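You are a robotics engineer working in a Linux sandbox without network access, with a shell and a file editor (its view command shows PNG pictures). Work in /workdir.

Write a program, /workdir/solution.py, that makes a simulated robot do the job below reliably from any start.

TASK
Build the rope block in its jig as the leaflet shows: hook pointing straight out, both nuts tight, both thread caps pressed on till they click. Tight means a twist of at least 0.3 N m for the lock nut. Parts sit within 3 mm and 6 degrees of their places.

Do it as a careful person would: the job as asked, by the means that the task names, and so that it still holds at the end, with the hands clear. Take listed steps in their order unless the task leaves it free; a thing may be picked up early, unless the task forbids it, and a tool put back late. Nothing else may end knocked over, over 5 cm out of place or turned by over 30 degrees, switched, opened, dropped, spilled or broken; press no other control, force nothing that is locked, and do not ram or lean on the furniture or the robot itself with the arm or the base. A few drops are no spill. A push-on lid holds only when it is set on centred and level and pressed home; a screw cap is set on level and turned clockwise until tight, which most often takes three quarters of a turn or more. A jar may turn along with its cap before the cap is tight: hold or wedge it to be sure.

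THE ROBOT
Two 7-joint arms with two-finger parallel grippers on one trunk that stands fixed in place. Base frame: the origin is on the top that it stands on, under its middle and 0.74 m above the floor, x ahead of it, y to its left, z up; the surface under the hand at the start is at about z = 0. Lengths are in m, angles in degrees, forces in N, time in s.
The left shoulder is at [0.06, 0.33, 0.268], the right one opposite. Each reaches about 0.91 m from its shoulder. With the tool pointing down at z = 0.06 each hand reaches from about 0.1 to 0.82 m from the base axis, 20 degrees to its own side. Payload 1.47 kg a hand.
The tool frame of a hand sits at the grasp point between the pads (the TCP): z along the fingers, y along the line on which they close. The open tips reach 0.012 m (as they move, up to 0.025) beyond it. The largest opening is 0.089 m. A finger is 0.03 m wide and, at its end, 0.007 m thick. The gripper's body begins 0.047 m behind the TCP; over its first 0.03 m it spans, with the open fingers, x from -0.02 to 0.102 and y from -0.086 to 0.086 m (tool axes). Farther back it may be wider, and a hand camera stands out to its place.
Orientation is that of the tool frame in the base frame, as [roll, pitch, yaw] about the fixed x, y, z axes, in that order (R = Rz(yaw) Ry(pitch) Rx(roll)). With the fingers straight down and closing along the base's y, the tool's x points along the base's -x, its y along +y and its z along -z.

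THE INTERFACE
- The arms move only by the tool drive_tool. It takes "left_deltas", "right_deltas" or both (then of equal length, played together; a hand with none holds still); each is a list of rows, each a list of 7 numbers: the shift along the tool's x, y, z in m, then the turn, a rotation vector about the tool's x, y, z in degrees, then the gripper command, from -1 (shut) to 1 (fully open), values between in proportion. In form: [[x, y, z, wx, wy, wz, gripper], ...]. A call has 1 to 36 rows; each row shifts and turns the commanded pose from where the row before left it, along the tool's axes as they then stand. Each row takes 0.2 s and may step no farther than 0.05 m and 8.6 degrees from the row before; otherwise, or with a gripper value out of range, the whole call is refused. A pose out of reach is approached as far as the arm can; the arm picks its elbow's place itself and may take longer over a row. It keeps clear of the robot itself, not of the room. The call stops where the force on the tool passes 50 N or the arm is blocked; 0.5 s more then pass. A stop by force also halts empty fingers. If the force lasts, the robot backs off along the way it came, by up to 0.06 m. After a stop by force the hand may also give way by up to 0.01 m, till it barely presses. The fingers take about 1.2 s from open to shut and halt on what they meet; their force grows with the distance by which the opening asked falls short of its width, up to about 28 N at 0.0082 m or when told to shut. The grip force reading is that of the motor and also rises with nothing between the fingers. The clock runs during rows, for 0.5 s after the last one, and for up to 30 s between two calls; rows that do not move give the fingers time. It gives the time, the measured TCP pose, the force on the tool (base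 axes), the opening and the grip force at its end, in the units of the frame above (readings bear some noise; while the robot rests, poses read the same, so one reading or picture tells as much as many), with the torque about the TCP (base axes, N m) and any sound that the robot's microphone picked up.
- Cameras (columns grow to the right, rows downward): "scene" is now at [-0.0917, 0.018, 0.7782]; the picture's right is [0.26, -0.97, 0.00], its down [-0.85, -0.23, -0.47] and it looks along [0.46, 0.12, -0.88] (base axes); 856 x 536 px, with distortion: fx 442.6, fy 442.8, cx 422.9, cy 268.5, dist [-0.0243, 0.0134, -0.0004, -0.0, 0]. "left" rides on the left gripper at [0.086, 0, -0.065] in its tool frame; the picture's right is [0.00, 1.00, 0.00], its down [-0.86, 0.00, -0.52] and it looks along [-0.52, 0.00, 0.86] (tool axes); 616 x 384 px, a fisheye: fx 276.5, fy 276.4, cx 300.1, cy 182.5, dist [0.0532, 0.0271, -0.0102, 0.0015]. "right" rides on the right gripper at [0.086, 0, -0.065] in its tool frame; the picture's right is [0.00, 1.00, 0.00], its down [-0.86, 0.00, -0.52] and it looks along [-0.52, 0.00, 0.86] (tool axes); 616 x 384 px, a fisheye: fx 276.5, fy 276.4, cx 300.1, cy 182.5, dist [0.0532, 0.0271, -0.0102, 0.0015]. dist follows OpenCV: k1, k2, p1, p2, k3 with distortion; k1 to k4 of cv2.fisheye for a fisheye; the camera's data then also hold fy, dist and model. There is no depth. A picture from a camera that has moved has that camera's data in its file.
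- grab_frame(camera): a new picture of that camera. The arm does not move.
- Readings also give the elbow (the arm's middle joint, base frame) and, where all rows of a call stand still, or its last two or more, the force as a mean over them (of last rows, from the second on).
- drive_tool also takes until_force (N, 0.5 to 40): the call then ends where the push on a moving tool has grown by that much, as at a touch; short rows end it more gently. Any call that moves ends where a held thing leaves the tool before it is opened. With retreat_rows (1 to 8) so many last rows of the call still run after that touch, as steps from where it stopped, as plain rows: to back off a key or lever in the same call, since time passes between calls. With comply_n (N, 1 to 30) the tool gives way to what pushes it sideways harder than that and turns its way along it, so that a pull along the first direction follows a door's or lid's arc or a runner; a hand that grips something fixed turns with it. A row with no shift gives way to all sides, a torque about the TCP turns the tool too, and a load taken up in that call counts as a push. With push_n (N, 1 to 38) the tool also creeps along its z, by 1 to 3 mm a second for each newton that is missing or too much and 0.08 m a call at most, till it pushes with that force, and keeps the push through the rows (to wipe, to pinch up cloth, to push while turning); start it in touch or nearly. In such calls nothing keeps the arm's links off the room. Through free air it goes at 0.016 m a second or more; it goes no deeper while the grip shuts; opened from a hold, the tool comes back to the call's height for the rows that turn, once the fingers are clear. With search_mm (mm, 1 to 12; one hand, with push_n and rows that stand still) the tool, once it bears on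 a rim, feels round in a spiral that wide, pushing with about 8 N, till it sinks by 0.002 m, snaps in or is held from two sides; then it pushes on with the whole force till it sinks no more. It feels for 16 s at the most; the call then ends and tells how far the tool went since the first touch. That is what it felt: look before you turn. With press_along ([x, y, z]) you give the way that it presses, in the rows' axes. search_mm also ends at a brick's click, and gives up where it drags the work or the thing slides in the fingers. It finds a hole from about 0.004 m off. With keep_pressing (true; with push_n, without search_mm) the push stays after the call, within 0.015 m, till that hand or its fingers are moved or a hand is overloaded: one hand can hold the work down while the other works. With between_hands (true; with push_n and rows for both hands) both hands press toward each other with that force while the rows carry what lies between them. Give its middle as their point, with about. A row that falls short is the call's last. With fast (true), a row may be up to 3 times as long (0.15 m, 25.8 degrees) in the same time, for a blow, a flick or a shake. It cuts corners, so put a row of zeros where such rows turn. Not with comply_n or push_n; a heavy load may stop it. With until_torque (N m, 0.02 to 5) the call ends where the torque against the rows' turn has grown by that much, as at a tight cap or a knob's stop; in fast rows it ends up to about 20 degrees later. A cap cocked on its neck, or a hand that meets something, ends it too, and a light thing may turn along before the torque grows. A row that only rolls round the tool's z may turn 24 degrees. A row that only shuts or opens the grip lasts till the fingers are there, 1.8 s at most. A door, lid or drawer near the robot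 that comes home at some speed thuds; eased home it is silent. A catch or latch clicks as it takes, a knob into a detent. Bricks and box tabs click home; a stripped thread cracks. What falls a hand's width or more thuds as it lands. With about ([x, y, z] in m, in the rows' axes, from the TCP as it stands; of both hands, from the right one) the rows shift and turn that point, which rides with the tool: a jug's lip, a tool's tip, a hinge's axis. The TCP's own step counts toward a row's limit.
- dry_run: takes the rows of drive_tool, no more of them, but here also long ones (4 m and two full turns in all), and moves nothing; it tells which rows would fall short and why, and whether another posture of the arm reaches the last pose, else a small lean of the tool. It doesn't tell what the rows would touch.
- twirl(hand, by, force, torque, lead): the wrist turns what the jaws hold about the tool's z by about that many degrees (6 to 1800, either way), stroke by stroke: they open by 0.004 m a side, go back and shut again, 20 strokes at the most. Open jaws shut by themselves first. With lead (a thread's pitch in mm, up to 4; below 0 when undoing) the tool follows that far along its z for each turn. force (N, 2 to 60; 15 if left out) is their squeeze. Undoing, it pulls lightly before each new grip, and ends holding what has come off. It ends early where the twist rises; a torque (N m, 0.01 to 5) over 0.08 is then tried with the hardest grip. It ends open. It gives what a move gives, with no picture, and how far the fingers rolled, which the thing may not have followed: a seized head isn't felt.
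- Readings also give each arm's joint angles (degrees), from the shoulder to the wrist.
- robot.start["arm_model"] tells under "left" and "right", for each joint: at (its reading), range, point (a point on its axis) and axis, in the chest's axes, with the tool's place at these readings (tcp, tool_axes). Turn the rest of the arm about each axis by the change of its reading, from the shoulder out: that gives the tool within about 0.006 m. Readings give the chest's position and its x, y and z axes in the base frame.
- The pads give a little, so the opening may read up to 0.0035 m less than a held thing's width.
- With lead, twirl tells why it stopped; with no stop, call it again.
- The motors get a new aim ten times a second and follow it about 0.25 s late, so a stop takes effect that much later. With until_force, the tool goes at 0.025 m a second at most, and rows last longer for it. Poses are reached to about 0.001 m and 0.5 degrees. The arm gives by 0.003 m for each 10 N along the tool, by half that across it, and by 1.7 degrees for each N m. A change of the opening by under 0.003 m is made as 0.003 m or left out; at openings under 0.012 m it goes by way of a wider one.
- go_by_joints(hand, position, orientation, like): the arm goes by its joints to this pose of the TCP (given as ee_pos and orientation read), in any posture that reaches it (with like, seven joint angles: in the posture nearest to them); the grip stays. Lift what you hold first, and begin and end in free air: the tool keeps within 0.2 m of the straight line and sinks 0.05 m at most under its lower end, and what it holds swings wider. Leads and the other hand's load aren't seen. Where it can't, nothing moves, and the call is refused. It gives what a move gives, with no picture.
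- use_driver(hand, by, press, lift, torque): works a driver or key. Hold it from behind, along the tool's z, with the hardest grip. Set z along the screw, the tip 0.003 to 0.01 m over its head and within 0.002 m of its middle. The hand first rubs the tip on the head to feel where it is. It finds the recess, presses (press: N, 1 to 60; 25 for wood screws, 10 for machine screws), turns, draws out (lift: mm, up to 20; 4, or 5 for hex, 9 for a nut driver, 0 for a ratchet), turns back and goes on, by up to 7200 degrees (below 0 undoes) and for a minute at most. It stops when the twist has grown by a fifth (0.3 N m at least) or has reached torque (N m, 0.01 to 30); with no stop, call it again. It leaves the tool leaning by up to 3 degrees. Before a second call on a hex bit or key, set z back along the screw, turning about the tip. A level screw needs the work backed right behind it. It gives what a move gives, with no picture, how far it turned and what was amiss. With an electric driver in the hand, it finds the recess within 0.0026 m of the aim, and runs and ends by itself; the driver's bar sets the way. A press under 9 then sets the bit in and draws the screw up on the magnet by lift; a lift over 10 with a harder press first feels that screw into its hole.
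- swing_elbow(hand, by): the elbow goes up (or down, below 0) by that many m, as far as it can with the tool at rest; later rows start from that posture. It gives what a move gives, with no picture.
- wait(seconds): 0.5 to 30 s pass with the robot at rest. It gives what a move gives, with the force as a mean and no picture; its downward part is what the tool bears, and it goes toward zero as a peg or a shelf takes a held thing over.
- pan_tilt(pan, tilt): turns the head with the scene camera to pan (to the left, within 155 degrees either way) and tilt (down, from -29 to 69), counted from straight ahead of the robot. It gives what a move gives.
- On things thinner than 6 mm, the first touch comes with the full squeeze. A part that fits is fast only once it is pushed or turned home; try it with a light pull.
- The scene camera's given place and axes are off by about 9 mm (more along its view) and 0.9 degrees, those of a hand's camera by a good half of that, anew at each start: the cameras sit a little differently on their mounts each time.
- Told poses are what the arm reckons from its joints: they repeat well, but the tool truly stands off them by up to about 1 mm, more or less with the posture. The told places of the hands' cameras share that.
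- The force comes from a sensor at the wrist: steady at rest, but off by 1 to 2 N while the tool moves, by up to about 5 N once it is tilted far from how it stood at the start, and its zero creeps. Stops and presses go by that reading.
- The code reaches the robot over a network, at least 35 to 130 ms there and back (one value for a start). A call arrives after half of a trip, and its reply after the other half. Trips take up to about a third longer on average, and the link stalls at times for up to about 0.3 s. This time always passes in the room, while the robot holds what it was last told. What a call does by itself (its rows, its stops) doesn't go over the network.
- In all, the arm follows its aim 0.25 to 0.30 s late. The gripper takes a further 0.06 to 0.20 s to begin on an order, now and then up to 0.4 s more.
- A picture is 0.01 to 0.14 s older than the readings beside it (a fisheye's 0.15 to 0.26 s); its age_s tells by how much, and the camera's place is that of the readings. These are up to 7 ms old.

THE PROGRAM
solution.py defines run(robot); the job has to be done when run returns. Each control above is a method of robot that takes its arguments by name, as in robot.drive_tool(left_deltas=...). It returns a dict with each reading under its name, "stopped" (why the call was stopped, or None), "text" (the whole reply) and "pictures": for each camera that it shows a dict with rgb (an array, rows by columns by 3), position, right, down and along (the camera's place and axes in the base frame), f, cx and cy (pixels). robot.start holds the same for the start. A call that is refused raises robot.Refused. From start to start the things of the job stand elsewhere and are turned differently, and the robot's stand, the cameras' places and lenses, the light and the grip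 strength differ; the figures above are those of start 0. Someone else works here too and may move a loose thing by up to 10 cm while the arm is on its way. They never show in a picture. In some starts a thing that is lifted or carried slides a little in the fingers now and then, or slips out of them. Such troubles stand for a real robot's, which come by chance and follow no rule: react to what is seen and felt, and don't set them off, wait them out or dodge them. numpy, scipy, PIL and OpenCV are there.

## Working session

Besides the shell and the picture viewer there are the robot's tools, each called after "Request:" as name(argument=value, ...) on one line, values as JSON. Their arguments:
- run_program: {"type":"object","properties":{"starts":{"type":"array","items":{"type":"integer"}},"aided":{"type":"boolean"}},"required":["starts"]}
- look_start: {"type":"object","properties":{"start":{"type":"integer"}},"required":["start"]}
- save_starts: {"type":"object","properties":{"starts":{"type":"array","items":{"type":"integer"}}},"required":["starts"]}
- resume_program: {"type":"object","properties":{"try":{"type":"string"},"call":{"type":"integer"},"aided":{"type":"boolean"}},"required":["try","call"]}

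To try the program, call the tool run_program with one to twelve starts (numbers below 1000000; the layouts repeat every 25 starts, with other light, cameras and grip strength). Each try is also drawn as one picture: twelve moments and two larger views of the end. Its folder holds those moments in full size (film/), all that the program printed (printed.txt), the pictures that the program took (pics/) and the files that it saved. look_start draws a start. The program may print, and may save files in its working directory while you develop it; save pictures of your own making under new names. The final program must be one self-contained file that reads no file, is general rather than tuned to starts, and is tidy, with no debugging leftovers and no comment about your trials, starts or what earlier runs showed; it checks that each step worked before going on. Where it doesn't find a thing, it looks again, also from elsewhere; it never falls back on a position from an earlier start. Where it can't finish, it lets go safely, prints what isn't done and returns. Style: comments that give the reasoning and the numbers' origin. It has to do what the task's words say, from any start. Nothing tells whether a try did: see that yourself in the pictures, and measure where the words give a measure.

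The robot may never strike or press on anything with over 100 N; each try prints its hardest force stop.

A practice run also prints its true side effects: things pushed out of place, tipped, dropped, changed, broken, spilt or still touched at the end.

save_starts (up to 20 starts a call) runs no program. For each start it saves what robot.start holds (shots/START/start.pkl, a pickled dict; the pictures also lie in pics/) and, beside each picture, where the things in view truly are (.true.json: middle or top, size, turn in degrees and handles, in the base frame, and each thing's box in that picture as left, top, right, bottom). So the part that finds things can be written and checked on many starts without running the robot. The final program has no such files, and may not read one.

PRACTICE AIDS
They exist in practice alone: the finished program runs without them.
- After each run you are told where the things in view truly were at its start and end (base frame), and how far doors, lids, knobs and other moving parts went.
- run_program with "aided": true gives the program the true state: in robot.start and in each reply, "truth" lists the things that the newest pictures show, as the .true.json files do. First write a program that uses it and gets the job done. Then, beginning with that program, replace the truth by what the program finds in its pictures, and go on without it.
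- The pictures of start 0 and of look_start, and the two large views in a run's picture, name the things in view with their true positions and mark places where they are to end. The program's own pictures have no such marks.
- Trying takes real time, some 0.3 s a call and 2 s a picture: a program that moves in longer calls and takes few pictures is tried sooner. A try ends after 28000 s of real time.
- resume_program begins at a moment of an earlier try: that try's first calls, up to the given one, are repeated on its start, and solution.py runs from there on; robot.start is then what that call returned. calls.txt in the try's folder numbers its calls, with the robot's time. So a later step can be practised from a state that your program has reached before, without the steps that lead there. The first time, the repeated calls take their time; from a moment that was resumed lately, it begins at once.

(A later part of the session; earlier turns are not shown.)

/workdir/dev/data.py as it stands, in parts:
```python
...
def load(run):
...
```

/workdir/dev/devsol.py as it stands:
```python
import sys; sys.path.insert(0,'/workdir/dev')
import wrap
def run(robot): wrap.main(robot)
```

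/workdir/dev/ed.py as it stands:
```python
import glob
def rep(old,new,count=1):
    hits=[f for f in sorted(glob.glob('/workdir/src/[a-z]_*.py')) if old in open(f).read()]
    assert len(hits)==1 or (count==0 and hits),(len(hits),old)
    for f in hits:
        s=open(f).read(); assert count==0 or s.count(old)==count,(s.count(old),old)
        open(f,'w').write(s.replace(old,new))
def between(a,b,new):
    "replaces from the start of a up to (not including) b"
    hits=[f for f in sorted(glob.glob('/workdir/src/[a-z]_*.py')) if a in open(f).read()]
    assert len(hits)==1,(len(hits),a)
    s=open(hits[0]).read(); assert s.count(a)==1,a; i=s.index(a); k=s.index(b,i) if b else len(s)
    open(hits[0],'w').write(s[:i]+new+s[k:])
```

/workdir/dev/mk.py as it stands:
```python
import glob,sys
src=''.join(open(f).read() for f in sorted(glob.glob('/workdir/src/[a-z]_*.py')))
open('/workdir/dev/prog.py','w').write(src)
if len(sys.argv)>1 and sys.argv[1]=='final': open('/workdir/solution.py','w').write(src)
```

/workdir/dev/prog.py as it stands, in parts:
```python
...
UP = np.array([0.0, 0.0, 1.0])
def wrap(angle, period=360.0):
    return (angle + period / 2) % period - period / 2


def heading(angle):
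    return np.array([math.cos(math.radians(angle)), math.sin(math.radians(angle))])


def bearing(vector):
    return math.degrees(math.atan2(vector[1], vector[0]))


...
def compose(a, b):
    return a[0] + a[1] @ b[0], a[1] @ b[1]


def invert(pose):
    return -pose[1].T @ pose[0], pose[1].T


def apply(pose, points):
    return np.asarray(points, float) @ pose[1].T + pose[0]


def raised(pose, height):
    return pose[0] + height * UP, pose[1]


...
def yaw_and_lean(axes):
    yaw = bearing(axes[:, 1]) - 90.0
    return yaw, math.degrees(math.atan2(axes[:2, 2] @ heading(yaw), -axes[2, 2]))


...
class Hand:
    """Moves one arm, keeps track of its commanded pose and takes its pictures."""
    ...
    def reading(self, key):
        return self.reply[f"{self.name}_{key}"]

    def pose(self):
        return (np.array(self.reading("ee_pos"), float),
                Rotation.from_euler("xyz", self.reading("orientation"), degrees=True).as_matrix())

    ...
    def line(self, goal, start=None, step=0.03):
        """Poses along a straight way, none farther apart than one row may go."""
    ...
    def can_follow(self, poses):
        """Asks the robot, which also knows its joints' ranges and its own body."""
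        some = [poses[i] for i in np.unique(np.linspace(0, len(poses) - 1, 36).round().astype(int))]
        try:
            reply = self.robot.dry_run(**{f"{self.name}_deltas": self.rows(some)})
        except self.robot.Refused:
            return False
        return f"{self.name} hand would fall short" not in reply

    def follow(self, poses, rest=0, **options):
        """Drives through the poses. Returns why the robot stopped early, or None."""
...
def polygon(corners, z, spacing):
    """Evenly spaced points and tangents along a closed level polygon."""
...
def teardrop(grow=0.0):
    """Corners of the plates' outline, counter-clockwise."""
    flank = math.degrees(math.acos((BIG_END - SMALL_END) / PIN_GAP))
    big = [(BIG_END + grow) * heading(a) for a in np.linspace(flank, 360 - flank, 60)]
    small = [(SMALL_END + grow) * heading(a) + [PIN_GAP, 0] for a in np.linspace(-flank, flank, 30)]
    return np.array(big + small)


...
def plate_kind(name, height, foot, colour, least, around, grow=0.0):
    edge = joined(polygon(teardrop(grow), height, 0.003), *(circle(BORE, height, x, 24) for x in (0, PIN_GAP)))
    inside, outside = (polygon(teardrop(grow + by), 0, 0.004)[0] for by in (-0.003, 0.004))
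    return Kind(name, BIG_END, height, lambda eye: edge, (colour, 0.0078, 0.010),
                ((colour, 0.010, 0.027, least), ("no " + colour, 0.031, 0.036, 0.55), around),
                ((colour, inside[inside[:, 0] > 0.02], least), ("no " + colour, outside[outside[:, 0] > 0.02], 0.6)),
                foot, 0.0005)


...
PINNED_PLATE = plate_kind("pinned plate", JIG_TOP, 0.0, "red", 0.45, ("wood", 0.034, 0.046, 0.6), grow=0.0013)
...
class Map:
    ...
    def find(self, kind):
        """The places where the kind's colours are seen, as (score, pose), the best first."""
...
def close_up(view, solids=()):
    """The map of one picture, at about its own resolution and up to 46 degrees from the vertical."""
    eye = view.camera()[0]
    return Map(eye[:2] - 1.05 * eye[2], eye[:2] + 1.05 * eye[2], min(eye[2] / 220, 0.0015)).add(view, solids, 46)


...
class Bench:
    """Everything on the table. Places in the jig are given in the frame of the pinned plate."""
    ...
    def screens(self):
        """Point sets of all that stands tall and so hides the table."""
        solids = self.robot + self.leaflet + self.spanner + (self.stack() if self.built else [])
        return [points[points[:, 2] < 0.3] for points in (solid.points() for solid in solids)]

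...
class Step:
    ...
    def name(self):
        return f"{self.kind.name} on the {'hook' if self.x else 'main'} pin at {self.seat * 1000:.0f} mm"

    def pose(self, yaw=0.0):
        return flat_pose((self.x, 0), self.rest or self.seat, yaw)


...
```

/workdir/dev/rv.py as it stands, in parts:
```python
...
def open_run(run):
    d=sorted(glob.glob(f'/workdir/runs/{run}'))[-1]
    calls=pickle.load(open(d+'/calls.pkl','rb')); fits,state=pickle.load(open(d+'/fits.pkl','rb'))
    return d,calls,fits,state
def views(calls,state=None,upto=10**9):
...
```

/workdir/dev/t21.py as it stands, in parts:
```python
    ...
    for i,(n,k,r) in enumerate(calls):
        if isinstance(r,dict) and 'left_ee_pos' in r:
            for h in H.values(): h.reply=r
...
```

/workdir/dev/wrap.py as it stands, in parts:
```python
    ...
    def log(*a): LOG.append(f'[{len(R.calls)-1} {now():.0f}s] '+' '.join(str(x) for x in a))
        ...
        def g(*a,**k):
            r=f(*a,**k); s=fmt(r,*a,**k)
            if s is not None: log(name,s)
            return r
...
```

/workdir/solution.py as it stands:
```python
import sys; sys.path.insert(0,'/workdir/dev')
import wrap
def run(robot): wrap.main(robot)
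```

View /tmp/m_a.png

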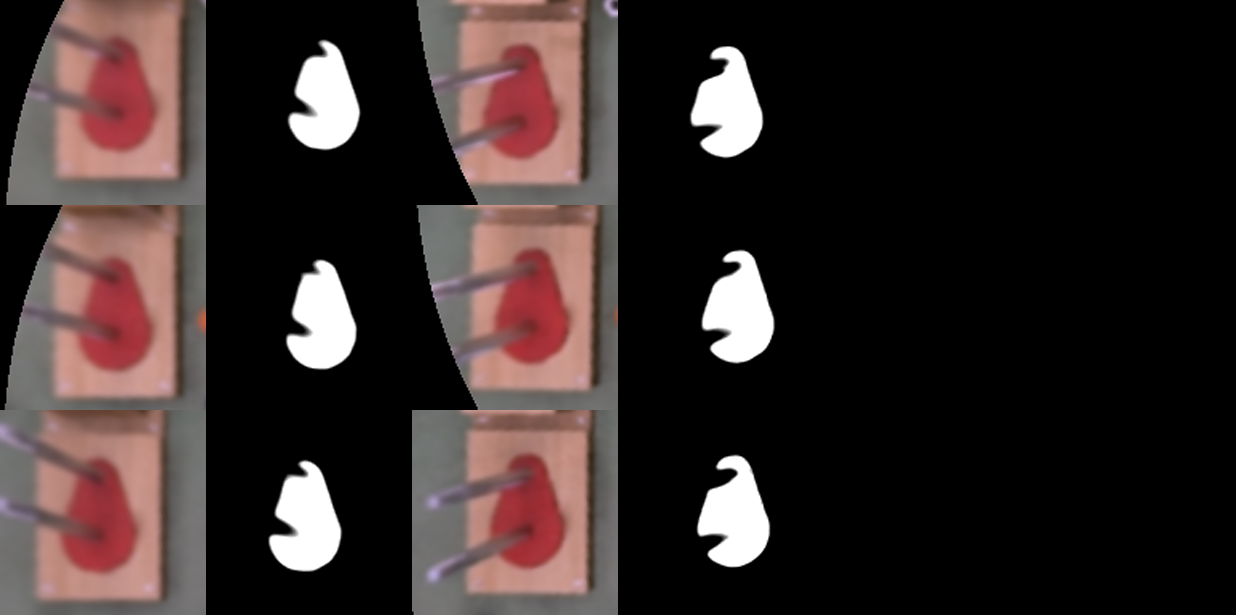

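```bash
cd /workdir/dev && python3 - <<'E'
from ed import *
rep("inside, outside = (polygon(teardrop(grow + by), 0, 0.004)[0] for by in (-0.003, 0.004))","inside, outside = (polygon(teardrop(by), 0, 0.004)[0] for by in (-0.005, 0.004))")
E
python3 mk.py; cat > t27.py <<'E'
from rv import *
for d in sorted(glob.glob('/workdir/runs/02[35]_*')):
    try: calls=pickle.load(open(d+'/calls.pkl','rb'))[:45]
    except Exception: continue
    H,V=views(calls); b=Bench(list(H.values()))
    t=[t for n,k,r in calls for t in r.get('truth',[]) if 'pinned' in t['name']][0]; xy=np.array(t['centre'][:2])-.016*heading(t['yaw'])
    F=[f for v in V.values() for f in close_up(v,b.screens()).find(PINNED_PLATE)]
    print(d[-3:],*[f"{s:.2f}({math.dist(p[0][:2],xy)*1e3:.0f},{wrap(bearing(p[1][:,0])-t['yaw']):.0f})" for s,p in sorted(F,key=lambda f:-f[0])[:5]])
E
python3 t27.py; sed -n '/hook on/,$p' /workdir/runs/025_start304/log.txt | grep -v "lower [0-9][0-9]\|lower [2-9]" | head -24 | cut -c1-130; grep -c "" /workdir/runs/025_start304/log.txt
```

```text
200 0.85(16,-2) 0.83(13,1) 0.70(38,168)
202 0.86(3,-1) 0.86(4,0) 0.85(2,4) 0.85(5,-1) 0.85(5,-4)
203 0.86(7,-1) 0.86(8,1) 0.80(8,2)
206 0.86(7,-1) 0.86(8,1) 0.78(7,1)
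207 0.86(2,1) 0.85(9,0)
210 0.85(7,-2) 0.82(14,1)
213 0.86(15,-2) 0.86(9,-2) 0.83(15,-5) 0.81(14,-2) 0.75(39,166)
216 0.87(10,-1) 0.87(4,0) 0.85(5,3) 0.85(7,-3) 0.84(13,0)
221 0.86(1,2) 0.84(12,0) 0.78(17,-3) 0.56(43,157)
rt5 0.84(6,0) 0.82(11,-1) 0.66(39,166)
304 0.86(10,-1) 0.84(7,1) 0.79(8,0)
308 0.87(7,0) 0.86(6,0)
309 0.86(5,-2) 0.85(8,2) 0.85(7,-1) 0.85(6,-2) 0.85(14,1)
311 0.82(6,1) 0.82(15,0)
312 0.85(9,-2) 0.83(9,1) 0.76(15,-1)
314 0.85(4,0) 0.84(10,-4) 0.73(33,163)
315 0.87(10,0) 0.86(7,0) 0.78(12,-3) 0.68(21,14)
317 0.86(8,1) 0.82(8,-1)
318 0.86(6,-1) 0.85(14,0)
319 0.86(14,2) 0.85(10,-4)
320 0.87(16,-1) 0.86(1,0) 0.70(28,160)
322 0.86(3,-2) 0.85(11,0)
[298 421s] ===== hook on the hook pin at 32 mm
[298 421s] choose hook [0.641 0.235] left [55, -9, 3, -155, 0]
[304 431s]    fit measure [ 0.22 -1.16] -1.3 q 0.97
[307 435s] lower 0.3 F[-0.5, 0.1, 0.5] M[-0.03, -0.05, 0.0]
[308 437s] grip 14.0
[317 446s]    fit measure_held [-0.71 -0.26] -0.4 q 0.78
[317 446s]    fit measure_pins [ 0.1  -0.04] -0.2 q 0.8
[401 548s]    fit measure_held [0.8  0.07] 2.3 q 0.49
[401 548s]    fit measure_pins [ 0.88 -0.38] 0.3 q 0.79
[477 643s] spare_place [ 0.17 -0.06  0.  ]
[482 651s] choose hook [ 0.17 -0.06] right [26, 65, 3, 42, 0]
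[489 663s]    fit measure [-0.08  2.03] 2.5 q 0.59
[489 663s] choose hook [ 0.17  -0.063] right [25, 66, 3, 38, 0]
[493 666s]    fit measure [ 0.29 -0.5 ] 0.3 q 0.58
[496 670s] lower -0.4 F[-0.3, -0.5, -0.1] M[0.07, -0.03, -0.01]
[497 672s] grip 15.3
[506 680s]    fit measure_held [1.5  4.65] -5.6 q 0.49
[506 680s] spare_place [ 0.41 -0.09  0.  ]
[509 686s] lower 0.0 F[0.1, -0.4, -2.0] M[0.03, -0.02, -0.01]
[511 689s] choose hook [ 0.41 -0.09] right [39, 33, 3, 36, 0]
[515 691s]    fit measure [-0.7  -4.74] 4.8 q 0.68
[518 695s] lower -0.4 F[0.1, -0.2, -0.3] M[0.01, 0.02, 0.0]
[519 697s] grip 15.3
[528 705s]    fit measure_held [0.98 3.86] -4.5 q 0.47
1286
```

```bash
cd /workdir/dev && for s in 304 320; do sed -n '/===== hook on/,/===== divider/p' /workdir/runs/025_start$s/log.txt | awk '{ if ($3=="lower") printf "%s ", $4; else if ($3!="choose") {printf "\n"; $1="";$2=""; printf "%s: ", substr($0,3,52)} }' | head -${N:-26} | cut -c1-260; echo; done
```

```text
===== hook on the hook pin at 32 mm: 
fit measure [ 0.22 -1.16] -1.3 q 0.97: 0.3 
grip 14.0: 
fit measure_held [-0.71 -0.26] -0.4 q 0.78: 
fit measure_pins [ 0.1 -0.04] -0.2 q 0.8: 14.9 14.6 14.3 13.7 13.5 13.0 12.5 12.9 12.6 4.3 4.3 4.2 4.1 4.0 4.3 4.2 4.0 3.8 4.0 4.0 4.0 4.0 3.9 3.8 3.7 4.2 4.4 4.2 3.7 4.0 3.7 4.0 4.4 4.0 4.1 4.0 3.6 
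fit measure_held [0.8 0.07] 2.3 q 0.49: 
fit measure_pins [ 0.88 -0.38] 0.3 q 0.79: 3.8 4.0 3.7 3.9 3.5 3.9 3.7 3.6 3.8 3.8 3.7 3.8 3.7 3.5 3.6 3.6 3.5 3.4 3.4 3.5 3.3 3.6 3.5 3.3 3.7 3.4 3.6 3.6 3.1 3.5 3.0 3.3 3.4 3.7 3.5 3.3 3.5 
spare_place [ 0.17 -0.06 0. ]: 3.6 
fit measure [-0.08 2.03] 2.5 q 0.59: 
fit measure [ 0.29 -0.5 ] 0.3 q 0.58: -0.4 
grip 15.3: 
fit measure_held [1.5 4.65] -5.6 q 0.49: 
spare_place [ 0.41 -0.09 0. ]: 0.0 
fit measure [-0.7 -4.74] 4.8 q 0.68: -0.4 
grip 15.3: 
fit measure_held [0.98 3.86] -4.5 q 0.47: 
fit measure_pins [-0.35 -0.16] -0.2 q 0.84: 63.8 62.5 60.4 58.4 55.7 55.4 54.4 53.3 52.2 52.3 52.0 52.1 51.8 51.9 51.8 52.2 51.8 51.8 51.9 51.9 51.8 51.9 51.9 52.2 51.8 52.1 51.9 52.2 51.7 52.0 51.8 52.0 51.7 52.0 51.7 51.9 51.8 
fit measure_held [1.63 4.33] -3.9 q 0.4: 
spare_place [ 0.41 -0.09 0. ]: 3.3 
fit measure [0.68 0.8 ] -1.4 q 0.68: 
fit measure [0.18 0.58] -0.2 q 0.65: -0.4 
grip 15.5: 
fit measure_held [0.94 3.09] -3.3 q 0.53: 
fit measure_pins [-0.19 0.23] -0.1 q 0.88: 63.9 62.1 60.1 59.4 59.2 58.5 57.4 55.7 54.9 53.4 51.9 51.3 50.9 51.3 50.9 51.2 51.0 51.1 50.7 50.7 51.1 51.3 50.9 51.2 50.9 51.1 50.7 51.3 51.1 51.2 50.5 51.2 50.5 51.1 50.5 51.3 50.7 
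fit measure_held [2.94 3.83] -2.2 q 0.28: 


===== hook on the hook pin at 32 mm: 
fit measure [-0.17 0.1 ] -0.4 q 0.97: -0.6 
grip 14.5: 
fit measure_held [ 0.04 -0.06] -0.2 q 0.71: 
fit measure_pins [0.08 0.01] 0.1 q 0.87: 15.4 15.1 14.9 14.3 14.2 13.2 13.1 13.8 12.2 13.4 11.8 13.4 11.7 13.6 11.7 6.7 6.3 6.7 6.6 6.4 6.2 6.3 5.8 6.2 6.0 6.1 5.7 5.9 6.0 5.8 6.2 5.6 5.8 5.6 5.4 5.5 5.3 
fit measure_held [ 0.65 -0.05] 2.3 q 0.44: 
fit measure_pins [0.84 0.65] 0.7 q 0.84: 5.2 5.1 5.5 5.3 5.3 5.1 4.8 5.0 5.0 5.1 4.8 5.2 5.0 5.2 4.8 4.8 4.8 5.0 4.6 4.8 4.5 4.7 4.4 4.7 4.6 4.6 4.6 4.6 4.6 4.5 4.6 4.3 4.5 4.6 4.6 4.3 4.2 
spare_place [ 0.47 -0.21 0. ]: 4.8 
fit measure [-0.33 -0.48] -0.0 q 0.93: 
fit measure [-0.61 -0.59] -0.0 q 1.0: 
fit measure [-0.94 -4.17] 0.2 q 0.51: 22.1 
!! hook on the hook pin at 32 mm: the fingers met so: 
fit measure [-0.12 -0. ] -0.0 q 0.93: 
fit measure [-0.04 0. ] -0.0 q 1.0: 
fit measure [-0.1 -0.87] 1.0 q 0.53: 22.0 
!! hook on the hook pin at 32 mm: the fingers met so: 
fit measure [-0.18 0.02] 0.0 q 0.94: 
fit measure [-0.11 0.26] -0.0 q 1.0: 
fit measure [0.19 0.73] -0.7 q 0.53: 21.7 
!! hook on the hook pin at 32 mm: the fingers met so: 
fit measure [ 0.28 -0.1 ] 0.0 q 0.95: 
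fit measure [ 0.23 -0.25] 0.0 q 1.0: 
fit measure [-0.08 -0.42] 0.1 q 0.53: 21.7 
!! hook on the hook pin at 32 mm: the fingers met so: 
fit measure [0.08 0.12] 0.0 q 0.98: 
```

```bash
cd /workdir/dev && ls; cat > t28.py <<'E'
from rv import *
import collections
# replays the commanded pose to compare with the measured one
def track(calls):
    aim={h:(np.array(calls[0][2][h+'_ee_pos']),Rotation.from_euler('xyz',calls[0][2][h+'_orientation'],degrees=True).as_matrix()) for h in('left','right')}
    for i,(n,k,r) in enumerate(calls): yield i,n,k,r
d,calls,fits,state=open_run('025_start320'); L=open(d+'/log.txt').read().splitlines()
k=[i for i,l in enumerate(L) if '===== hook' in l][0]; c0=int([l for l in L[k:] if 'lower 15' in l][0][1:].split()[0])
p0=None
for i in range(c0-2,c0+20):
    n,kw,r=calls[i]; h=[x for x in('left','right') if x+'_deltas' in kw][0]; p=np.array(r[h+'_ee_pos']); p0=p if p0 is None else p0
    print(i,((p-p0)*1e3).round(1),r[h+'_ft_force'],r[h+'_moment'],len(kw[h+'_deltas']),(r['stopped'] or '')[:150] if i<c0+1 else '')
# pecks by kind
C=collections.defaultdict(list)
for d in sorted(glob.glob('/workdir/runs/02[35]_*')):
    try: L=open(d+'/log.txt').read().splitlines()
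    except Exception: continue
    cur=None
    for l in L:
        if '=====' in l: name=l.split('===== ')[1][:5]+l[-6:-3]; first=True
        if 'fit measure_pins' in l and 'first' in dir() and first and prev: cur=[]; C[name].append(cur); first=False
        elif '] lower' in l and cur is not None: cur.append(float(l.split()[3]))
        else: cur=None
        prev='measure_held' in l
for k,v in C.items(): print(k,*[f'{len(c)-1}@{c[0]:.0f}' if len(c)>1 else '.' for c in v if c])
E
python3 t28.py
```

```text
__pycache__
cal0.py
cam0.py
data.py
devsol.py
e1.py
e2.py
e3.py
e30.py
ed.py
lay.py
lib0.py
lib1.py
mk.py
mont.py
prog.py
rec.py
rs.py
rv.py
stack1.py
t1.py
t10.py
t11.py
t12.py
t13.py
t14.py
t15.py
t16.py
t17.py
t18.py
t19.py
t2.py
t20.py
t21.py
t22.py
t23.py
t24.py
t25.py
t26.py
t27.py
t3.py
t4.py
t5.py
t6.py
t7.py
t8.py
t9.py
view.py
wrap.py
285 [0. 0. 0.] [0.0, -0.7, -2.2] [0.12, -0.02, -0.01] 3 
286 [ -0.6  -0.4 -34.1] [0.0, -0.5, -2.2] [0.1, 0.0, 0.0] 6 
287 [ -0.5   0.  -87.6] [0.3, -0.5, -2.0] [0.08, 0.03, -0.01] 18 stopped in row 16 (right hand): the force on the tool changed by as much as was asked; the commanded pose now lies on the row's line, as far along as 
288 [  0.6  -0.2 -85.5] [0.1, -0.6, -2.3] [0.1, 0.02, 0.0] 3 
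289 [  0.5  -0.1 -87.9] [0.2, -1.4, -0.2] [0.17, 0.05, 0.01] 5 
290 [ -0.6  -0.4 -86. ] [0.3, -0.7, -2.1] [0.12, 0.05, -0.01] 3 
291 [ -0.6  -0.4 -88.1] [0.2, -0.6, -2.2] [0.11, 0.01, -0.01] 5 
292 [  0.5  -0.4 -86.2] [0.0, -0.4, -2.3] [0.07, -0.01, -0.01] 3 
293 [  0.6   0.  -88.7] [0.3, -0.7, -2.2] [0.12, 0.03, -0.01] 5 
294 [ -1.   -1.1 -86.8] [0.3, -0.5, -2.5] [0.08, 0.03, -0.01] 3 
295 [ -0.9  -1.2 -88.8] [0.2, -0.7, -2.2] [0.13, 0.02, -0.01] 5 
296 [ -1.   -0.3 -86.7] [0.0, -0.7, -2.2] [0.11, -0.01, 0.01] 3 
297 [ -0.3  -0.2 -89.8] [0.0, -0.6, -2.3] [0.11, -0.01, 0.01] 5 
298 [  0.2  -0.7 -87.6] [0.0, -0.7, -2.3] [0.12, 0.0, -0.01] 3 
299 [  0.5  -1.3 -89.9] [0.3, -0.8, -1.8] [0.14, 0.03, 0.0] 4 
300 [  1.3  -0.6 -87.8] [0.2, -0.6, -2.2] [0.11, 0.01, -0.02] 3 
301 [  1.6   0.2 -89.2] [0.4, -0.5, -1.8] [0.1, 0.02, -0.01] 4 
302 [ -1.1  -0.2 -87.5] [0.3, -0.6, -2.4] [0.1, 0.04, 0.0] 3 
303 [ -1.4  -0.6 -90.8] [0.4, -0.6, -2.4] [0.1, 0.04, -0.02] 4 
304 [  0.3   0.1 -88.9] [0.1, -0.6, -2.5] [0.1, 0.0, -0.01] 3 
305 [  0.9  -0.3 -89.6] [0.2, -0.6, -2.3] [0.1, 0.03, -0.01] 4 
306 [ -1.4  -0.9 -87. ] [0.2, -0.5, -2.5] [0.09, 0.02, 0.0] 3 
space 12 1@52 . . . . . . . . . . . 1@51 1@51 . . .
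sheav 12 3@45 . . . . . . . . . . . . . . . .
divid 28 4@45 . . . . . . . 1@42 4@43 . 36@32 . 2@43 2@44 . .
brass 32 1@39 . . . . . . . . . . . . . 4@41 2@41
sheav 32 7@40 . 2@29 . . . . . . . . . . . .
hook  32 . 2@15 12@15 12@41 . 2@15 . 12@15 36@15 19@15 . . . 36@15
divid 48 4@24 . 4@24 . . . . 2@24 4@24 . . . .
space 52 . 7@21 . 1@20 . . . 7@24 36@6 . . .
sheav 52 2@20 . . . 1@13 . 2@20 . .
top p 68 . . . . 4@5 . 4@6 . .
lock  75 2@10 3@10 . 2@10 . 3@10 4@10 . . 1@5 . 2@10 2@10 4@11 4@10
threa 88 . . . 2@5 . 2@5 . 4@6 . . . .
```

```bash
cd /workdir && cat > solution.py <<'E'
import sys; sys.path.insert(0,'/workdir/dev')
import numpy as np, math, pickle
from prog import *
def run(robot):
    f=open('log.txt','w')
    calls=pickle.load(open('/workdir/runs/025_start320/calls.pkl','rb'))
    class Fk: start=calls[0][2]
    h=Hand(Fk,'right'); h.robot=robot; h.reply=robot.start; h.aim=h.pose(); h.opening=0
    p0=h.aim
    def show(tag): print(tag,((h.pose()[0]-p0[0])*1e3).round(1),h.reading('ft_force'),h.reading('moment')[:2],(h.reply['stopped'] or '')[:60],round(h.reply['time'],1),file=f,flush=True)
    show('start'); rng=np.random.default_rng(0)
    for trial,(push,comply) in enumerate([(2,None),(2,None),(2,2),(3,2),(3,None),(2,None)]):
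        off=np.r_[.0012*heading(60+130*trial),0] if trial else np.zeros(3)
        top=(p0[0]+off-.048*UP,p0[1]); h.follow(h.line(top,step=.004),rest=1,until_force=3)
        goal=raised(top,-.012)
        h.follow(h.line(goal,step=.0008),until_force=2.5); show(f'T{trial} push {push} comply {comply} touch')
        z0=h.pose()[0][2]
        if z0>goal[0][2]+.002:
            a=np.sqrt(np.arange(1,61)*.0005*4*np.pi/.00045); S=np.c_[np.cos(a),np.sin(a),0*a]*(a*.00045/2/np.pi)[:,None]
            base=h.aim
            for k in range(0,60,5):
                h.follow([(base[0]+s,base[1]) for s in S[k:k+5]],push_n=push,**({'comply_n':comply} if comply else {})); show(k)
                if h.pose()[0][2]<z0-.002: break
        print(h.reply['text'][-200:].split('\n')[-1],file=f)
        h.aim=(h.pose()[0],p0[1]); h.follow([raised(h.aim,z) for z in np.linspace(0,top[0][2]-h.aim[0][2],8)],rest=1); show('up')
        print([t['centre'] for t in h.reply.get('truth',[]) if 'bush' in t['name'] or 'lifting' in t['name']],file=f)
    f.close()
E
```

```text
(no output)
```

Request:
resume_program(try="025_start320", call=286, aided=true)

```text
start 320: the program ran to its end; ended at 527 s after 71 calls; force stops 0; side effects: block hook is still touched; picture: runs/026_start320/film.png
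truly, at the start (base frame, m): rope sheave middle [0.418, 0.306, 0.008], turned -105.0 degrees; rope sheave middle [0.169, 0.034, 0.008], turned -93.0 degrees; rope sheave middle [0.309, 0.221, 0.008], turned -136.0 degrees; divider plate middle [0.25, -0.323, 0.016], turned -90.0 degrees; black spacer middle [0.392, -0.249, 0.008], turned 163.0 degrees; divider plate middle [0.349, -0.327, 0.016], turned -90.0 degrees; black spacer middle [0.447, 0.139, 0.008], turned 81.0 degrees; top cheek plate middle [0.43, -0.323, 0.017], turned -90.0 degrees; brass hook bush middle [0.406, -0.043, 0.008], turned 85.0 degrees; lifting hook middle [0.481, -0.011, 0.008], turned 81.0 degrees; lock nut middle [0.229, 0.123, 0.006], turned 82.0 degrees; thread cap middle [0.423, -0.144, 0.008], turned 74.0 degrees; lock nut middle [0.376, -0.36, 0.006], turned 24.0 degrees; thread cap middle [0.372, 0.031, 0.008], turned -24.0 degrees; pinned cheek plate middle [0.3, -0.046, 0.051], turned -90.0 degrees; blue box spanner middle [0.33, -0.45, 0.054], turned 0.0 degrees
truly, at the end (base frame, m): rope sheave middle [0.3, -0.032, 0.04], turned 165.0 degrees; rope sheave middle [0.3, -0.031, 0.02], turned -108.0 degrees; rope sheave middle [0.309, 0.221, 0.008], turned -136.0 degrees; divider plate middle [0.25, -0.323, 0.016], turned -90.0 degrees; black spacer middle [0.392, -0.249, 0.008], turned 163.0 degrees; divider plate middle [0.3, -0.047, 0.03], turned -90.0 degrees; black spacer middle [0.3, -0.077, 0.02], turned 25.0 degrees; top cheek plate middle [0.43, -0.323, 0.017], turned -90.0 degrees; brass hook bush middle [0.299, -0.078, 0.047], turned 132.0 degrees; lifting hook middle [0.298, -0.113, 0.059], turned -94.0 degrees; lock nut middle [0.229, 0.123, 0.006],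 turned 82.0 degrees; thread cap middle [0.423, -0.144, 0.008], turned 74.0 degrees; lock nut middle [0.376, -0.36, 0.006], turned 24.0 degrees; thread cap middle [0.372, 0.031, 0.008], turned -24.0 degrees; pinned cheek plate middle [0.3, -0.047, 0.051], turned -91.0 degrees; blue box spanner middle [0.33, -0.45, 0.054], turned 0.0 degrees
```

```bash
cd /workdir; cat $(ls -d runs/026*)/log.txt | cut -c1-140
```

```text
start [0. 0. 0.] [0.0, -0.5, -2.2] [0.1, 0.0]  405.4
T0 push 2 comply None touch [  0.4   0.3 -53.5] [0.1, -0.6, -2.2] [0.1, 0.0] stopped in row 9 (right hand): the force on the tool changed 41
0 [ -0.1   0.4 -53.8] [0.7, -1.1, -0.2] [0.21, 0.04]  412.7
5 [  0.5  -0.2 -54. ] [-1.0, -1.0, 2.2] [0.25, 0.12]  414.3
10 [  0.5   1.6 -53.7] [0.4, -1.2, -0.6] [0.18, 0.03]  415.9
15 [  0.   -1.1 -54. ] [-0.7, -0.2, 0.4] [0.17, 0.07]  417.5
20 [  2.    0.2 -53.7] [0.2, -1.4, 0.3] [0.15, 0.03]  419.1
25 [  0.8   1.5 -53.7] [0.5, -1.0, -0.4] [0.16, 0.02]  420.7
30 [ -0.3   0.3 -54. ] [0.0, 0.5, 1.3] [0.3, 0.08]  422.3
35 [  0.8  -2.1 -53.7] [-0.6, -0.6, 0.0] [0.18, 0.09]  423.9
40 [  2.7  -0.2 -53.8] [-0.4, -1.1, 0.2] [0.15, 0.06]  425.5
45 [  1.1   1.8 -53.7] [0.9, -0.9, -0.6] [0.14, 0.05]  427.1
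50 [ -0.6   1.3 -53.8] [-0.3, 0.4, 1.2] [0.24, 0.06]  428.7
55 [ -1.2  -0.6 -56.5] [0.2, 2.0, -1.7] [0.2, 0.01]  430.3
head pan, tilt: [-4.7, 62.9]
up [ -1.2  -1.3 -48.5] [0.1, -0.7, -2.5] [0.11, 0.01]  432.7
[[0.298, -0.075, 0.04], [0.298, -0.111, 0.06]]
T1 push 2 comply None touch [ -0.9  -0.6 -54.1] [-0.1, -0.4, -1.5] [0.16, -0.01] stopped in row 8 (right hand): the force on the tool change
0 [ -0.7  -0.9 -54.2] [0.1, -0.6, -0.1] [0.16, 0.02]  437.6
5 [ -0.1  -1.6 -54.1] [-0.2, -0.3, -0.1] [0.17, 0.07]  439.2
10 [ -1.1  -0.3 -54.3] [0.4, -0.8, -0.6] [0.18, 0.03]  440.8
15 [ -1.6  -1.4 -56.7] [-0.3, 2.0, -1.8] [0.18, 0.02]  442.4
head pan, tilt: [-4.7, 62.9]
up [ -1.5  -1.8 -48.2] [0.1, -0.4, -2.2] [0.09, 0.0]  444.9
[[0.299, -0.075, 0.04], [0.297, -0.112, 0.061]]
T2 push 2 comply 2 touch [  1.4  -1.6 -54.2] [-0.3, -1.3, 0.1] [0.15, 0.07] stopped in row 9 (right hand): the force on the tool changed 448
0 [  0.6  -1.  -54. ] [0.7, -0.7, -0.6] [0.16, 0.03]  449.9
5 [  1.3  -2.  -54.3] [-0.6, -0.2, -0.2] [0.15, 0.08]  451.4
10 [  0.6  -0.9 -54.4] [0.7, -0.9, -0.8] [0.12, 0.05]  453.1
15 [  1.2  -2.3 -54.5] [-0.3, 0.1, 1.3] [0.21, 0.05]  454.6
20 [  2.2  -1.9 -54.1] [-0.6, -1.4, 0.1] [0.15, 0.07]  456.2
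25 [  1.8  -0.3 -54.3] [0.5, -1.0, -0.6] [0.15, 0.02]  457.8
30 [ -0.5  -1.4 -54.6] [-0.7, 0.5, 1.6] [0.26, 0.06]  459.4
35 [  1.1  -2.8 -54.6] [-1.2, -0.2, 0.2] [0.14, 0.1]  461.0
40 [  2.6  -2.2 -54.3] [-0.7, -0.9, -0.2] [0.17, 0.07]  462.7
45 [  1.7   0.3 -54.1] [0.5, -1.1, -0.3] [0.16, 0.01]  464.3
50 [ -1.4  -0.6 -55. ] [0.1, -0.3, -2.5] [0.07, -0.01]  465.9
55 [ -0.9  -1.5 -56.3] [-0.5, 2.1, 1.5] [0.27, 0.05]  467.5
head pan, tilt: [-4.7, 62.9]
up [ -1.3  -2.2 -50.1] [1.5, 4.0, -3.9] [0.16, -0.05]  469.9
[[0.299, -0.077, 0.046], [0.298, -0.112, 0.059]]
T3 push 3 comply 2 touch [ -0.1  -0.4 -49.7] [-0.5, -1.8, -2.4] [0.08, -0.02] stopped in row 4 (right hand): the force on the tool changed 4
0 [  0.2   0.2 -56.1] [-1.3, -4.5, 1.9] [0.14, 0.03]  474.0
head pan, tilt: [-4.7, 62.9]
up [ -0.3   0.4 -48.9] [-0.1, -1.0, -2.8] [0.11, -0.02]  476.4
[[0.299, -0.075, 0.047], [0.299, -0.109, 0.06]]
T4 push 3 comply None touch [ -1.   -0.5 -56.5] [0.2, -0.6, -1.6] [0.11, -0.01] stopped in row 11 (right hand): the force on the tool change
0 [ -1.3   0.1 -56.4] [2.3, -1.8, -0.4] [0.17, -0.02]  481.7
5 [ -1.2  -0.3 -56.5] [0.2, 1.0, 2.0] [0.28, 0.0]  483.3
10 [ -1.5   0.1 -56.3] [2.4, -1.5, -0.4] [0.16, -0.04]  484.9
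15 [ -1.6  -0.3 -56.5] [0.4, 0.7, 2.0] [0.31, 0.03]  486.5
20 [ -0.5  -1.3 -56.5] [-1.6, -0.1, 0.7] [0.27, 0.06]  488.1
25 [ -0.5   0.2 -56.3] [0.8, -3.6, 0.4] [0.15, 0.01]  489.7
30 [ -2.3  -0.2 -56.6] [2.6, -0.1, 0.7] [0.26, -0.01]  491.3
35 [ -1.5  -1.2 -56.7] [-1.1, 1.7, 2.2] [0.31, 0.05]  492.9
40 [ -0.4  -1.  -56.7] [-2.6, 0.7, 1.5] [0.28, 0.06]  494.5
45 [ -0.6   0.1 -56.5] [-0.6, -3.6, 0.4] [0.13, 0.02]  496.1
50 [ -1.4   0.4 -56.6] [1.2, -3.0, 1.1] [0.19, -0.03]  497.7
55 [ -2.2  -0.4 -57. ] [2.4, 1.8, 0.1] [0.25, -0.04]  499.3
head pan, tilt: [-4.7, 62.9]
up [ -2.2  -1.1 -50.1] [2.0, 3.0, -3.8] [0.15, -0.09]  501.7
[[0.298, -0.076, 0.046], [0.297, -0.111, 0.059]]
T5 push 2 comply None touch [  0.6  -1.3 -56.2] [0.2, -0.6, -2.4] [0.11, 0.02] stopped in row 11 (right hand): the force on the tool change 
0 [  0.8  -1.3 -56.6] [-0.6, -0.7, 0.1] [0.21, 0.04]  507.1
5 [  0.7  -1.9 -57. ] [-2.2, -0.9, 2.6] [0.28, 0.06]  508.7
10 [  0.5  -0.9 -56.8] [-0.7, -1.9, -0.3] [0.13, 0.01]  510.3
15 [  0.1  -2.1 -56.8] [-1.2, 1.5, 0.1] [0.25, 0.06]  511.9
20 [  1.3  -2.  -56.6] [-3.5, -1.0, 2.0] [0.25, 0.1]  513.6
25 [  1.   -0.9 -56.5] [-0.5, -3.6, 0.2] [0.17, 0.04]  515.2
30 [ -0.4  -1.6 -56.8] [1.9, -0.1, 0.9] [0.21, 0.01]  516.8
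35 [  0.1  -2.7 -57. ] [-0.3, 2.6, 0.0] [0.26, 0.03]  518.4
40 [  1.4  -2.6 -56.8] [-2.6, -0.4, 0.0] [0.19, 0.08]  520.0
45 [  1.1  -1.2 -56.8] [-0.1, -3.5, -0.5] [0.1, 0.01]  521.6
50 [  0.1  -1.2 -56.9] [1.5, -2.5, 1.1] [0.16, 0.0]  523.2
55 [ -0.3  -2.1 -57.2] [0.6, 1.2, 1.4] [0.3, 0.06]  524.8
head pan, tilt: [-4.7, 62.9]
up [ -1.  -3. -50.] [2.6, 2.3, -3.9] [0.18, -0.06]  527.2
[[0.299, -0.078, 0.047], [0.298, -0.113, 0.059]]
```

```bash
cd /workdir/dev && cp devsol.py ../solution.py && cat > t29.py <<'E'
from rv import *
# where the tool truly was when the part went in, against where the model had its seat (part's frame and tool's frame, mm)
want=sys.argv[1]
for d in sorted(glob.glob('/workdir/runs/02[2-9]_*')+glob.glob('/workdir/runs/03*')):
    try: d,calls,fits,state=open_run(d.split('/')[-1])
    except Exception: continue
    L=open(d+'/log.txt').read().splitlines(); seen=set()
    for i,f in enumerate(fits[:-1]):
        if f['who']!='measure_held' or fits[i+1]['who']!='measure_pins': continue
        k=sum('=====' in l for l in L[:f['line']])-1; st=STEPS[k]
        if not st.kind.name.startswith(want) or k in seen: continue
        seen.add(k); plate=fits[i+1]['pose']; lo=[]
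        for l in L[fits[i+1]['line']+1:]:
            if '] lower' not in l: break
            lo.append((int(l[1:].split()[0]),float(l.split()[3])))
        if not lo: continue
        c,m=next((x for x in lo if x[1]<(9 if st.kind is HOOK else 2)),lo[-1]); n,kw,r=calls[c]; h=[x for x in('left','right') if x+'_deltas' in kw][0]
        tool=np.array(r[h+'_ee_pos']),Rotation.from_euler('xyz',r[h+'_orientation'],degrees=True).as_matrix()
        part=compose(tool,f['pose']); e=part[0]-apply(plate,(st.x,0,0)); e[2]=0; g=invert(f['pose']); dh=compose(invert(f['start']),f['pose'])
        print(d[-3:],h[0],'grasp',np.round(yaw_and_lean(g[1])).astype(int),'pecks',[x[0] for x in lo].index(c),'part',(e@plate[1])[:2].round(4)*1e3,'tool',(e@tool[1])[:2].round(4)*1e3,'held',(dh[0][:2]*1e3).round(1),f"q {f['q']:.2f}",'F',r[h+'_ft_force'][:2])
E
python3 t29.py hook
```

```text
rt1 r grasp [-143    0] pecks 3 part [-0.5  0.4] tool [-0.2 -0.6] held [ 0.3 -2.2] q 0.78 F [-0.1, 0.4]
200 l grasp [-143    0] pecks 0 part [-0.6  0.9] tool [ 0. -1.] held [ 0.1 -2. ] q 0.77 F [-0.4, -0.6]
203 l grasp [-142    0] pecks 2 part [ 0.2 -1.2] tool [-0.5  1.1] held [ 0.3 -2.2] q 0.81 F [0.0, -1.0]
206 l grasp [-138    0] pecks 12 part [1.5 0.4] tool [1.5 0.7] held [0.8 2.5] q 0.66 F [0.5, 0.6]
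207 l grasp [-137    0] pecks 12 part [1.8 0.7] tool [1.8 0.6] held [0.1 3.4] q 0.60 F [2.3, 1.5]
210 l grasp [-143    0] pecks 0 part [-0.7  0.1] tool [-0.5 -0.4] held [ 0.4 -2.4] q 0.81 F [-0.4, -0.4]
213 l grasp [-142    0] pecks 2 part [ 0.2 -0.8] tool [-0.3  0.8] held [ 0.4 -1.9] q 0.81 F [0.2, 0.3]
221 r grasp [37  0] pecks 0 part [ 0.3 -0.4] tool [-0.  -0.5] held [ 0.7 -1.8] q 0.80 F [-0.4, 0.4]
rt5 l grasp [-143    0] pecks 12 part [ 1.4 -0.5] tool [0.9 1.2] held [ 0.6 -2.1] q 0.76 F [-0.2, 0.4]
304 l grasp [-142    0] pecks 9 part [-0.9  0.6] tool [-0.4 -1. ] held [-0.7 -0.3] q 0.78 F [0.5, 0.2]
308 l grasp [-142    0] pecks 15 part [-0.7 -1.5] tool [-1.5  0.8] held [-0.3  0.4] q 0.86 F [0.6, 0.3]
309 r grasp [-143    0] pecks 0 part [0.1 0. ] tool [0.1 0.1] held [ 0.2 -0.3] q 0.84 F [0.1, -0.1]
315 l grasp [-143    0] pecks 0 part [0.3 0. ] tool [0.3 0.1] held [-0.2 -0.4] q 0.78 F [-0.8, 0.3]
317 l grasp [-142    0] pecks 0 part [-0.3 -0.1] tool [-0.3 -0.1] held [-0.3  0.4] q 0.82 F [-0.1, -0.3]
320 r grasp [-143    0] pecks 15 part [-0.3 -0. ] tool [-0.3 -0.1] held [ 0.  -0.1] q 0.71 F [0.1, -0.5]
```

```bash
cd /workdir/dev && cat > t30.py <<'E'
from rv import *
# lateral tracking error above the pin and at the first stop below
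A=[];P=[]
for d in sorted(glob.glob('/workdir/runs/02[35]_*')):
    try: d,calls,fits,state=open_run(d.split('/')[-1])
    except Exception: continue
    L=open(d+'/log.txt').read().splitlines(); seen=set()
    for i,f in enumerate(fits[:-1]):
        if f['who']!='measure_held' or fits[i+1]['who']!='measure_pins': continue
        k=sum('=====' in l for l in L[:f['line']])-1; st=STEPS[k]
        if k in seen: continue
        seen.add(k); plate=fits[i+1]['pose']; lo=[]
        for l in L[fits[i+1]['line']+1:]:
            if '] lower' not in l: break
            lo.append((int(l[1:].split()[0]),float(l.split()[3])))
        if not lo: continue
        def err(c):
            n,kw,r=calls[c]; h=[x for x in('left','right') if x+'_deltas' in kw][0]
            tool=np.array(r[h+'_ee_pos']),Rotation.from_euler('xyz',r[h+'_orientation'],degrees=True).as_matrix()
            return (compose(tool,f['pose'])[0]-apply(plate,(st.x,0,0)))[:2]*1e3
        ok=next((c for c,m in lo if m<2),None)
        A.append([*err(lo[0][0]-2),*err(lo[0][0]-1),*err(lo[0][0]),len(lo)-1,*(err(ok) if ok else (np.nan,)*2),k])
A=np.array(A); print(len(A)); n=lambda v:np.linalg.norm(v,axis=1)
q=lambda v:np.nanpercentile(v,[25,50,75,90]).round(2)
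print('err after sideways',q(n(A[:,0:2])),'above pin',q(n(A[:,2:4])),'first stop',q(n(A[:,4:6])),'change',q(n(A[:,4:6]-A[:,2:4])))
for name,m in (('no pecks',A[:,6]==0),('pecks',A[:,6]>0)): print(name,m.sum(),'above',q(n(A[m,2:4])),'stop',q(n(A[m,4:6])),'in',q(n(A[m,7:9])),'mean stop',A[m,4:6].mean(0).round(2))
E
python3 t30.py
```

```text
166
err after sideways [0.35 0.61 0.83 1.03] above pin [0.3  0.47 0.68 0.88] first stop [0.28 0.44 0.62 0.78] change [0.3  0.44 0.6  0.78]
no pecks 117 above [0.3  0.49 0.69 0.89] stop [0.28 0.42 0.58 0.71] in [0.28 0.42 0.58 0.71] mean stop [-0.02 -0.01]
pecks 49 above [0.34 0.47 0.62 0.86] stop [0.31 0.48 0.74 0.98] in [0.45 0.65 0.94 1.24] mean stop [ 0.16 -0.02]
```

```bash
cd /workdir/dev && cat t21.py | head -20; cat > t31.py <<'E'
from rv import *
import re
for run in sys.argv[1:]:
    d,calls,fits,state=open_run(run); L=open(d+'/log.txt').read().splitlines(); print(run); last=None; cnt=0
    for i,(n,k,r) in enumerate(calls):
        if 'left_ee_pos' in r: last=r
        txt=r if isinstance(r,str) else r.get('text',str(r)) if n=='dry_run' else ''
        if n=='dry_run' and 'would fall short' in str(r):
            ch=[l for l in L if '] choose' in l and int(l[1:].split()[0])<i][-1].split('choose ')[1]
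            s=str(r); s=s[s.index('would fall short')+16:]; s=re.sub(r'\\n|\s+',' ',s)
            h=[x for x in('left','right') if x+'_deltas' in k][0]; cnt+=1
            if cnt<=7: print(' ',i,ch[:48],len(k[h+'_deltas']),'rows;',s[:230])
E
python3 t31.py 025_start304 025_start308 025_start317 025_start318
```

```text
from rv import *
import re
for d in sorted(glob.glob(f'/workdir/runs/{sys.argv[1]}*')):
    try: d,calls,fits,state=open_run(d.split('/')[-1])
    except Exception: continue
    H={n:Hand(Fake(calls[0][2]),n) for n in('left','right')}; seen=set()
    for i,(n,k,r) in enumerate(calls):
        if isinstance(r,dict) and 'left_ee_pos' in r:
            for h in H.values(): h.reply=r
        if n=='dry_run':
            t=r if isinstance(r,str) else r['text']
            if 'fall short' in t:
                h=H[list(k)[0][:-7]]; p=h.pose(); P=[]
                for row in list(k.values())[0]:
                    p=compose(p,(np.array(row[:3]),Rotation.from_rotvec(row[3:6],degrees=True).as_matrix())); P.append(p)
                m=re.search(r'\(row (\d+): (.*?); short by ([\d.]+)',t); q=P[int(m[1])-1]
                print(d[-8:],i,h.name[0],f'{m[1]}/{len(P)}',m[2][:45],m[3],q[0].round(2),h.polar(q)[3:].round(),'goal',P[-1][0].round(2),round(h.polar(P[-1])[0],2),re.search(r'row ([\d, ]+)\(',t)[1].split()[-1])
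025_start304
  247 sheave [0.039 0.188] right [52, 92, 2, -152, 10] 9 rows; : row 3, 4, 5, 6, 7, 8 (row 3: the arm would meet the other arm; short by 0.021 m and 0.0 degrees; no clear posture reaches the last pose from here; it does with the tool turned by [7.0, -13.0, -3.0] degrees about the base axes)',
  2705 sheave [0.039 0.188] right [52, 92, 3, -137, 20] 9 rows; : row 2, 3, 4, 5, 6, 7, 8 (row 2: the arm would meet the other arm; short by 0.015 m and 0.0 degrees; no clear posture reaches the last pose from here; it does with the tool turned by [10.0, -10.0, -5.0] degrees about the base axe
  2707 sheave [0.039 0.188] right [52, 92, 3, -152, 20] 9 rows; : row 3, 4, 5, 6, 7, 8 (row 3: the arm would meet the other arm; short by 0.015 m and 0.0 degrees; no clear posture reaches the last pose from here; it does with the tool turned by [7.0, -12.0, -5.0] degrees about the base axes)',
025_start308
  527 spacer [ 0.079 -0.007] right [32, 87, 3, -72, 10 6 rows; : row 5, 6 (row 5: the arm would meet the robot's body; short by 0.016 m and 0.0 degrees; another posture of the arm reaches the last pose)", 'right hand would fall short': "row 5, 6 (row 5: the arm would meet the robot's body; sh
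  580 sheave [0.12 0.2 ] right [53, 83, 2, -8, -6] 11 rows; : row 9, 10 (row 9: the arm would meet the other arm; short by 0.033 m and 1.0 degrees; no clear posture reaches the last pose from here; it does with the tool turned by [4.0, 14.0, 2.0] degrees about the base axes)', 'right hand 
  582 sheave [0.12 0.2 ] right [54, 83, 3, -23, -12] 11 rows; : row 8, 9, 10 (row 8: the arm would meet the other arm; short by 0.01 m and 0.0 degrees; no clear posture reaches the last pose from here; it does with the tool turned by [7.0, 13.0, 3.0] degrees about the base axes)', 'right han
025_start317
  378 spacer [0.165 0.324] left [11, -3, 3, 3, 20] 7 rows; : row 4, 5, 6, 7 (row 4: the arm would meet the robot's body; short by 0.018 m and 0.0 degrees; another posture of the arm reaches the last pose)", 'left hand would fall short': "row 4, 5, 6, 7 (row 4: the arm would meet the robot
  384 spacer [0.162 0.323] left [10, -4, 3, -11, 20] 7 rows; : row 4, 5, 6, 7 (row 4: the arm would meet the robot's body; short by 0.018 m and 0.0 degrees; another posture of the arm reaches the last pose)", 'left hand would fall short': "row 4, 5, 6, 7 (row 4: the arm would meet the robot
  390 spacer [0.162 0.323] left [10, -4, 3, 19, 20] 7 rows; : row 3, 4, 5, 6, 7 (row 3: the arm would meet the robot's body; short by 0.003 m and 0.0 degrees; no clear posture reaches the last pose from here)", 'left hand would fall short': "row 3, 4, 5, 6, 7 (row 3: the arm would meet the
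  396 spacer [0.162 0.323] left [10, -4, 3, -26, 20] 7 rows; : row 3, 4, 5, 6, 7 (row 3: the arm would meet the robot's body; short by 0.005 m and 0.0 degrees; no clear posture reaches the last pose from here)", 'left hand would fall short': "row 3, 4, 5, 6, 7 (row 3: the arm would meet the
  398 spacer [0.162 0.323] left [11, -3, 3, 33, 28] 10 rows; : row 9 (row 9: the arm would meet the robot's body; short by 0.0 m and 4.0 degrees; no clear posture reaches the last pose from here; it does with the tool turned by [13.0, -5.0, -5.0] degrees about the base axes)", 'left hand wo
  399 spacer [0.162 0.323] left [11, -6, 3, -39, 28] 5 rows; : row 3, 4 (row 3: the arm would meet the robot's body; short by 0.001 m and 4.0 degrees; no clear posture reaches the last pose from here; it does with the tool turned by [9.0, -9.0, -7.0] degrees about the base axes)", 'left han
  402 spacer [0.162 0.323] left [11, -2, 3, 47, 28] 10 rows; : row 9 (row 9: the arm would meet the robot's body; short by 0.004 m and 0.0 degrees; no clear posture reaches the last pose from here; it does with the tool turned by [11.0, -11.0, 0.0] degrees about the base axes)", 'left hand 
025_start318
  188 brass bush [0.045 0.203] right [53, 92, 3, -137, 9 rows; : row 2, 3, 4, 5, 6, 7, 8 (row 2: the arm would meet the other arm; short by 0.006 m and 0.0 degrees; no clear posture reaches the last pose from here; it does with the tool turned by [21.0, 21.0, 0.0] degrees about the base axes)
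  190 brass bush [0.045 0.203] right [53, 92, 3, -152, 9 rows; : row 3, 4, 5, 6, 7, 8 (row 3: the arm would meet the other arm; short by 0.013 m and 0.0 degrees; no clear posture reaches the last pose from here; it does with the tool turned by [26.0, 15.0, 0.0] degrees about the base axes)', 
  192 brass bush [0.045 0.203] right [53, 91, 3, -121, 8 rows; : row 2, 3, 4, 5, 6, 7 (row 2: the arm would meet the other arm; short by 0.024 m and 0.0 degrees; no clear posture reaches the last pose from here; it does with the tool turned by [15.0, 26.0, 0.0] degrees about the base axes)', 
  206 brass bush [0.047 0.202] right [53, 90, 3, 75, - 10 rows; : row 2, 3, 4, 5, 6, 7, 8, 9 (row 2: the arm would meet the other arm; short by 0.025 m and 0.0 degrees; no clear posture reaches the last pose from here; it does with the tool turned by [11.0, 8.0, -7.0] degrees about the base ax
```

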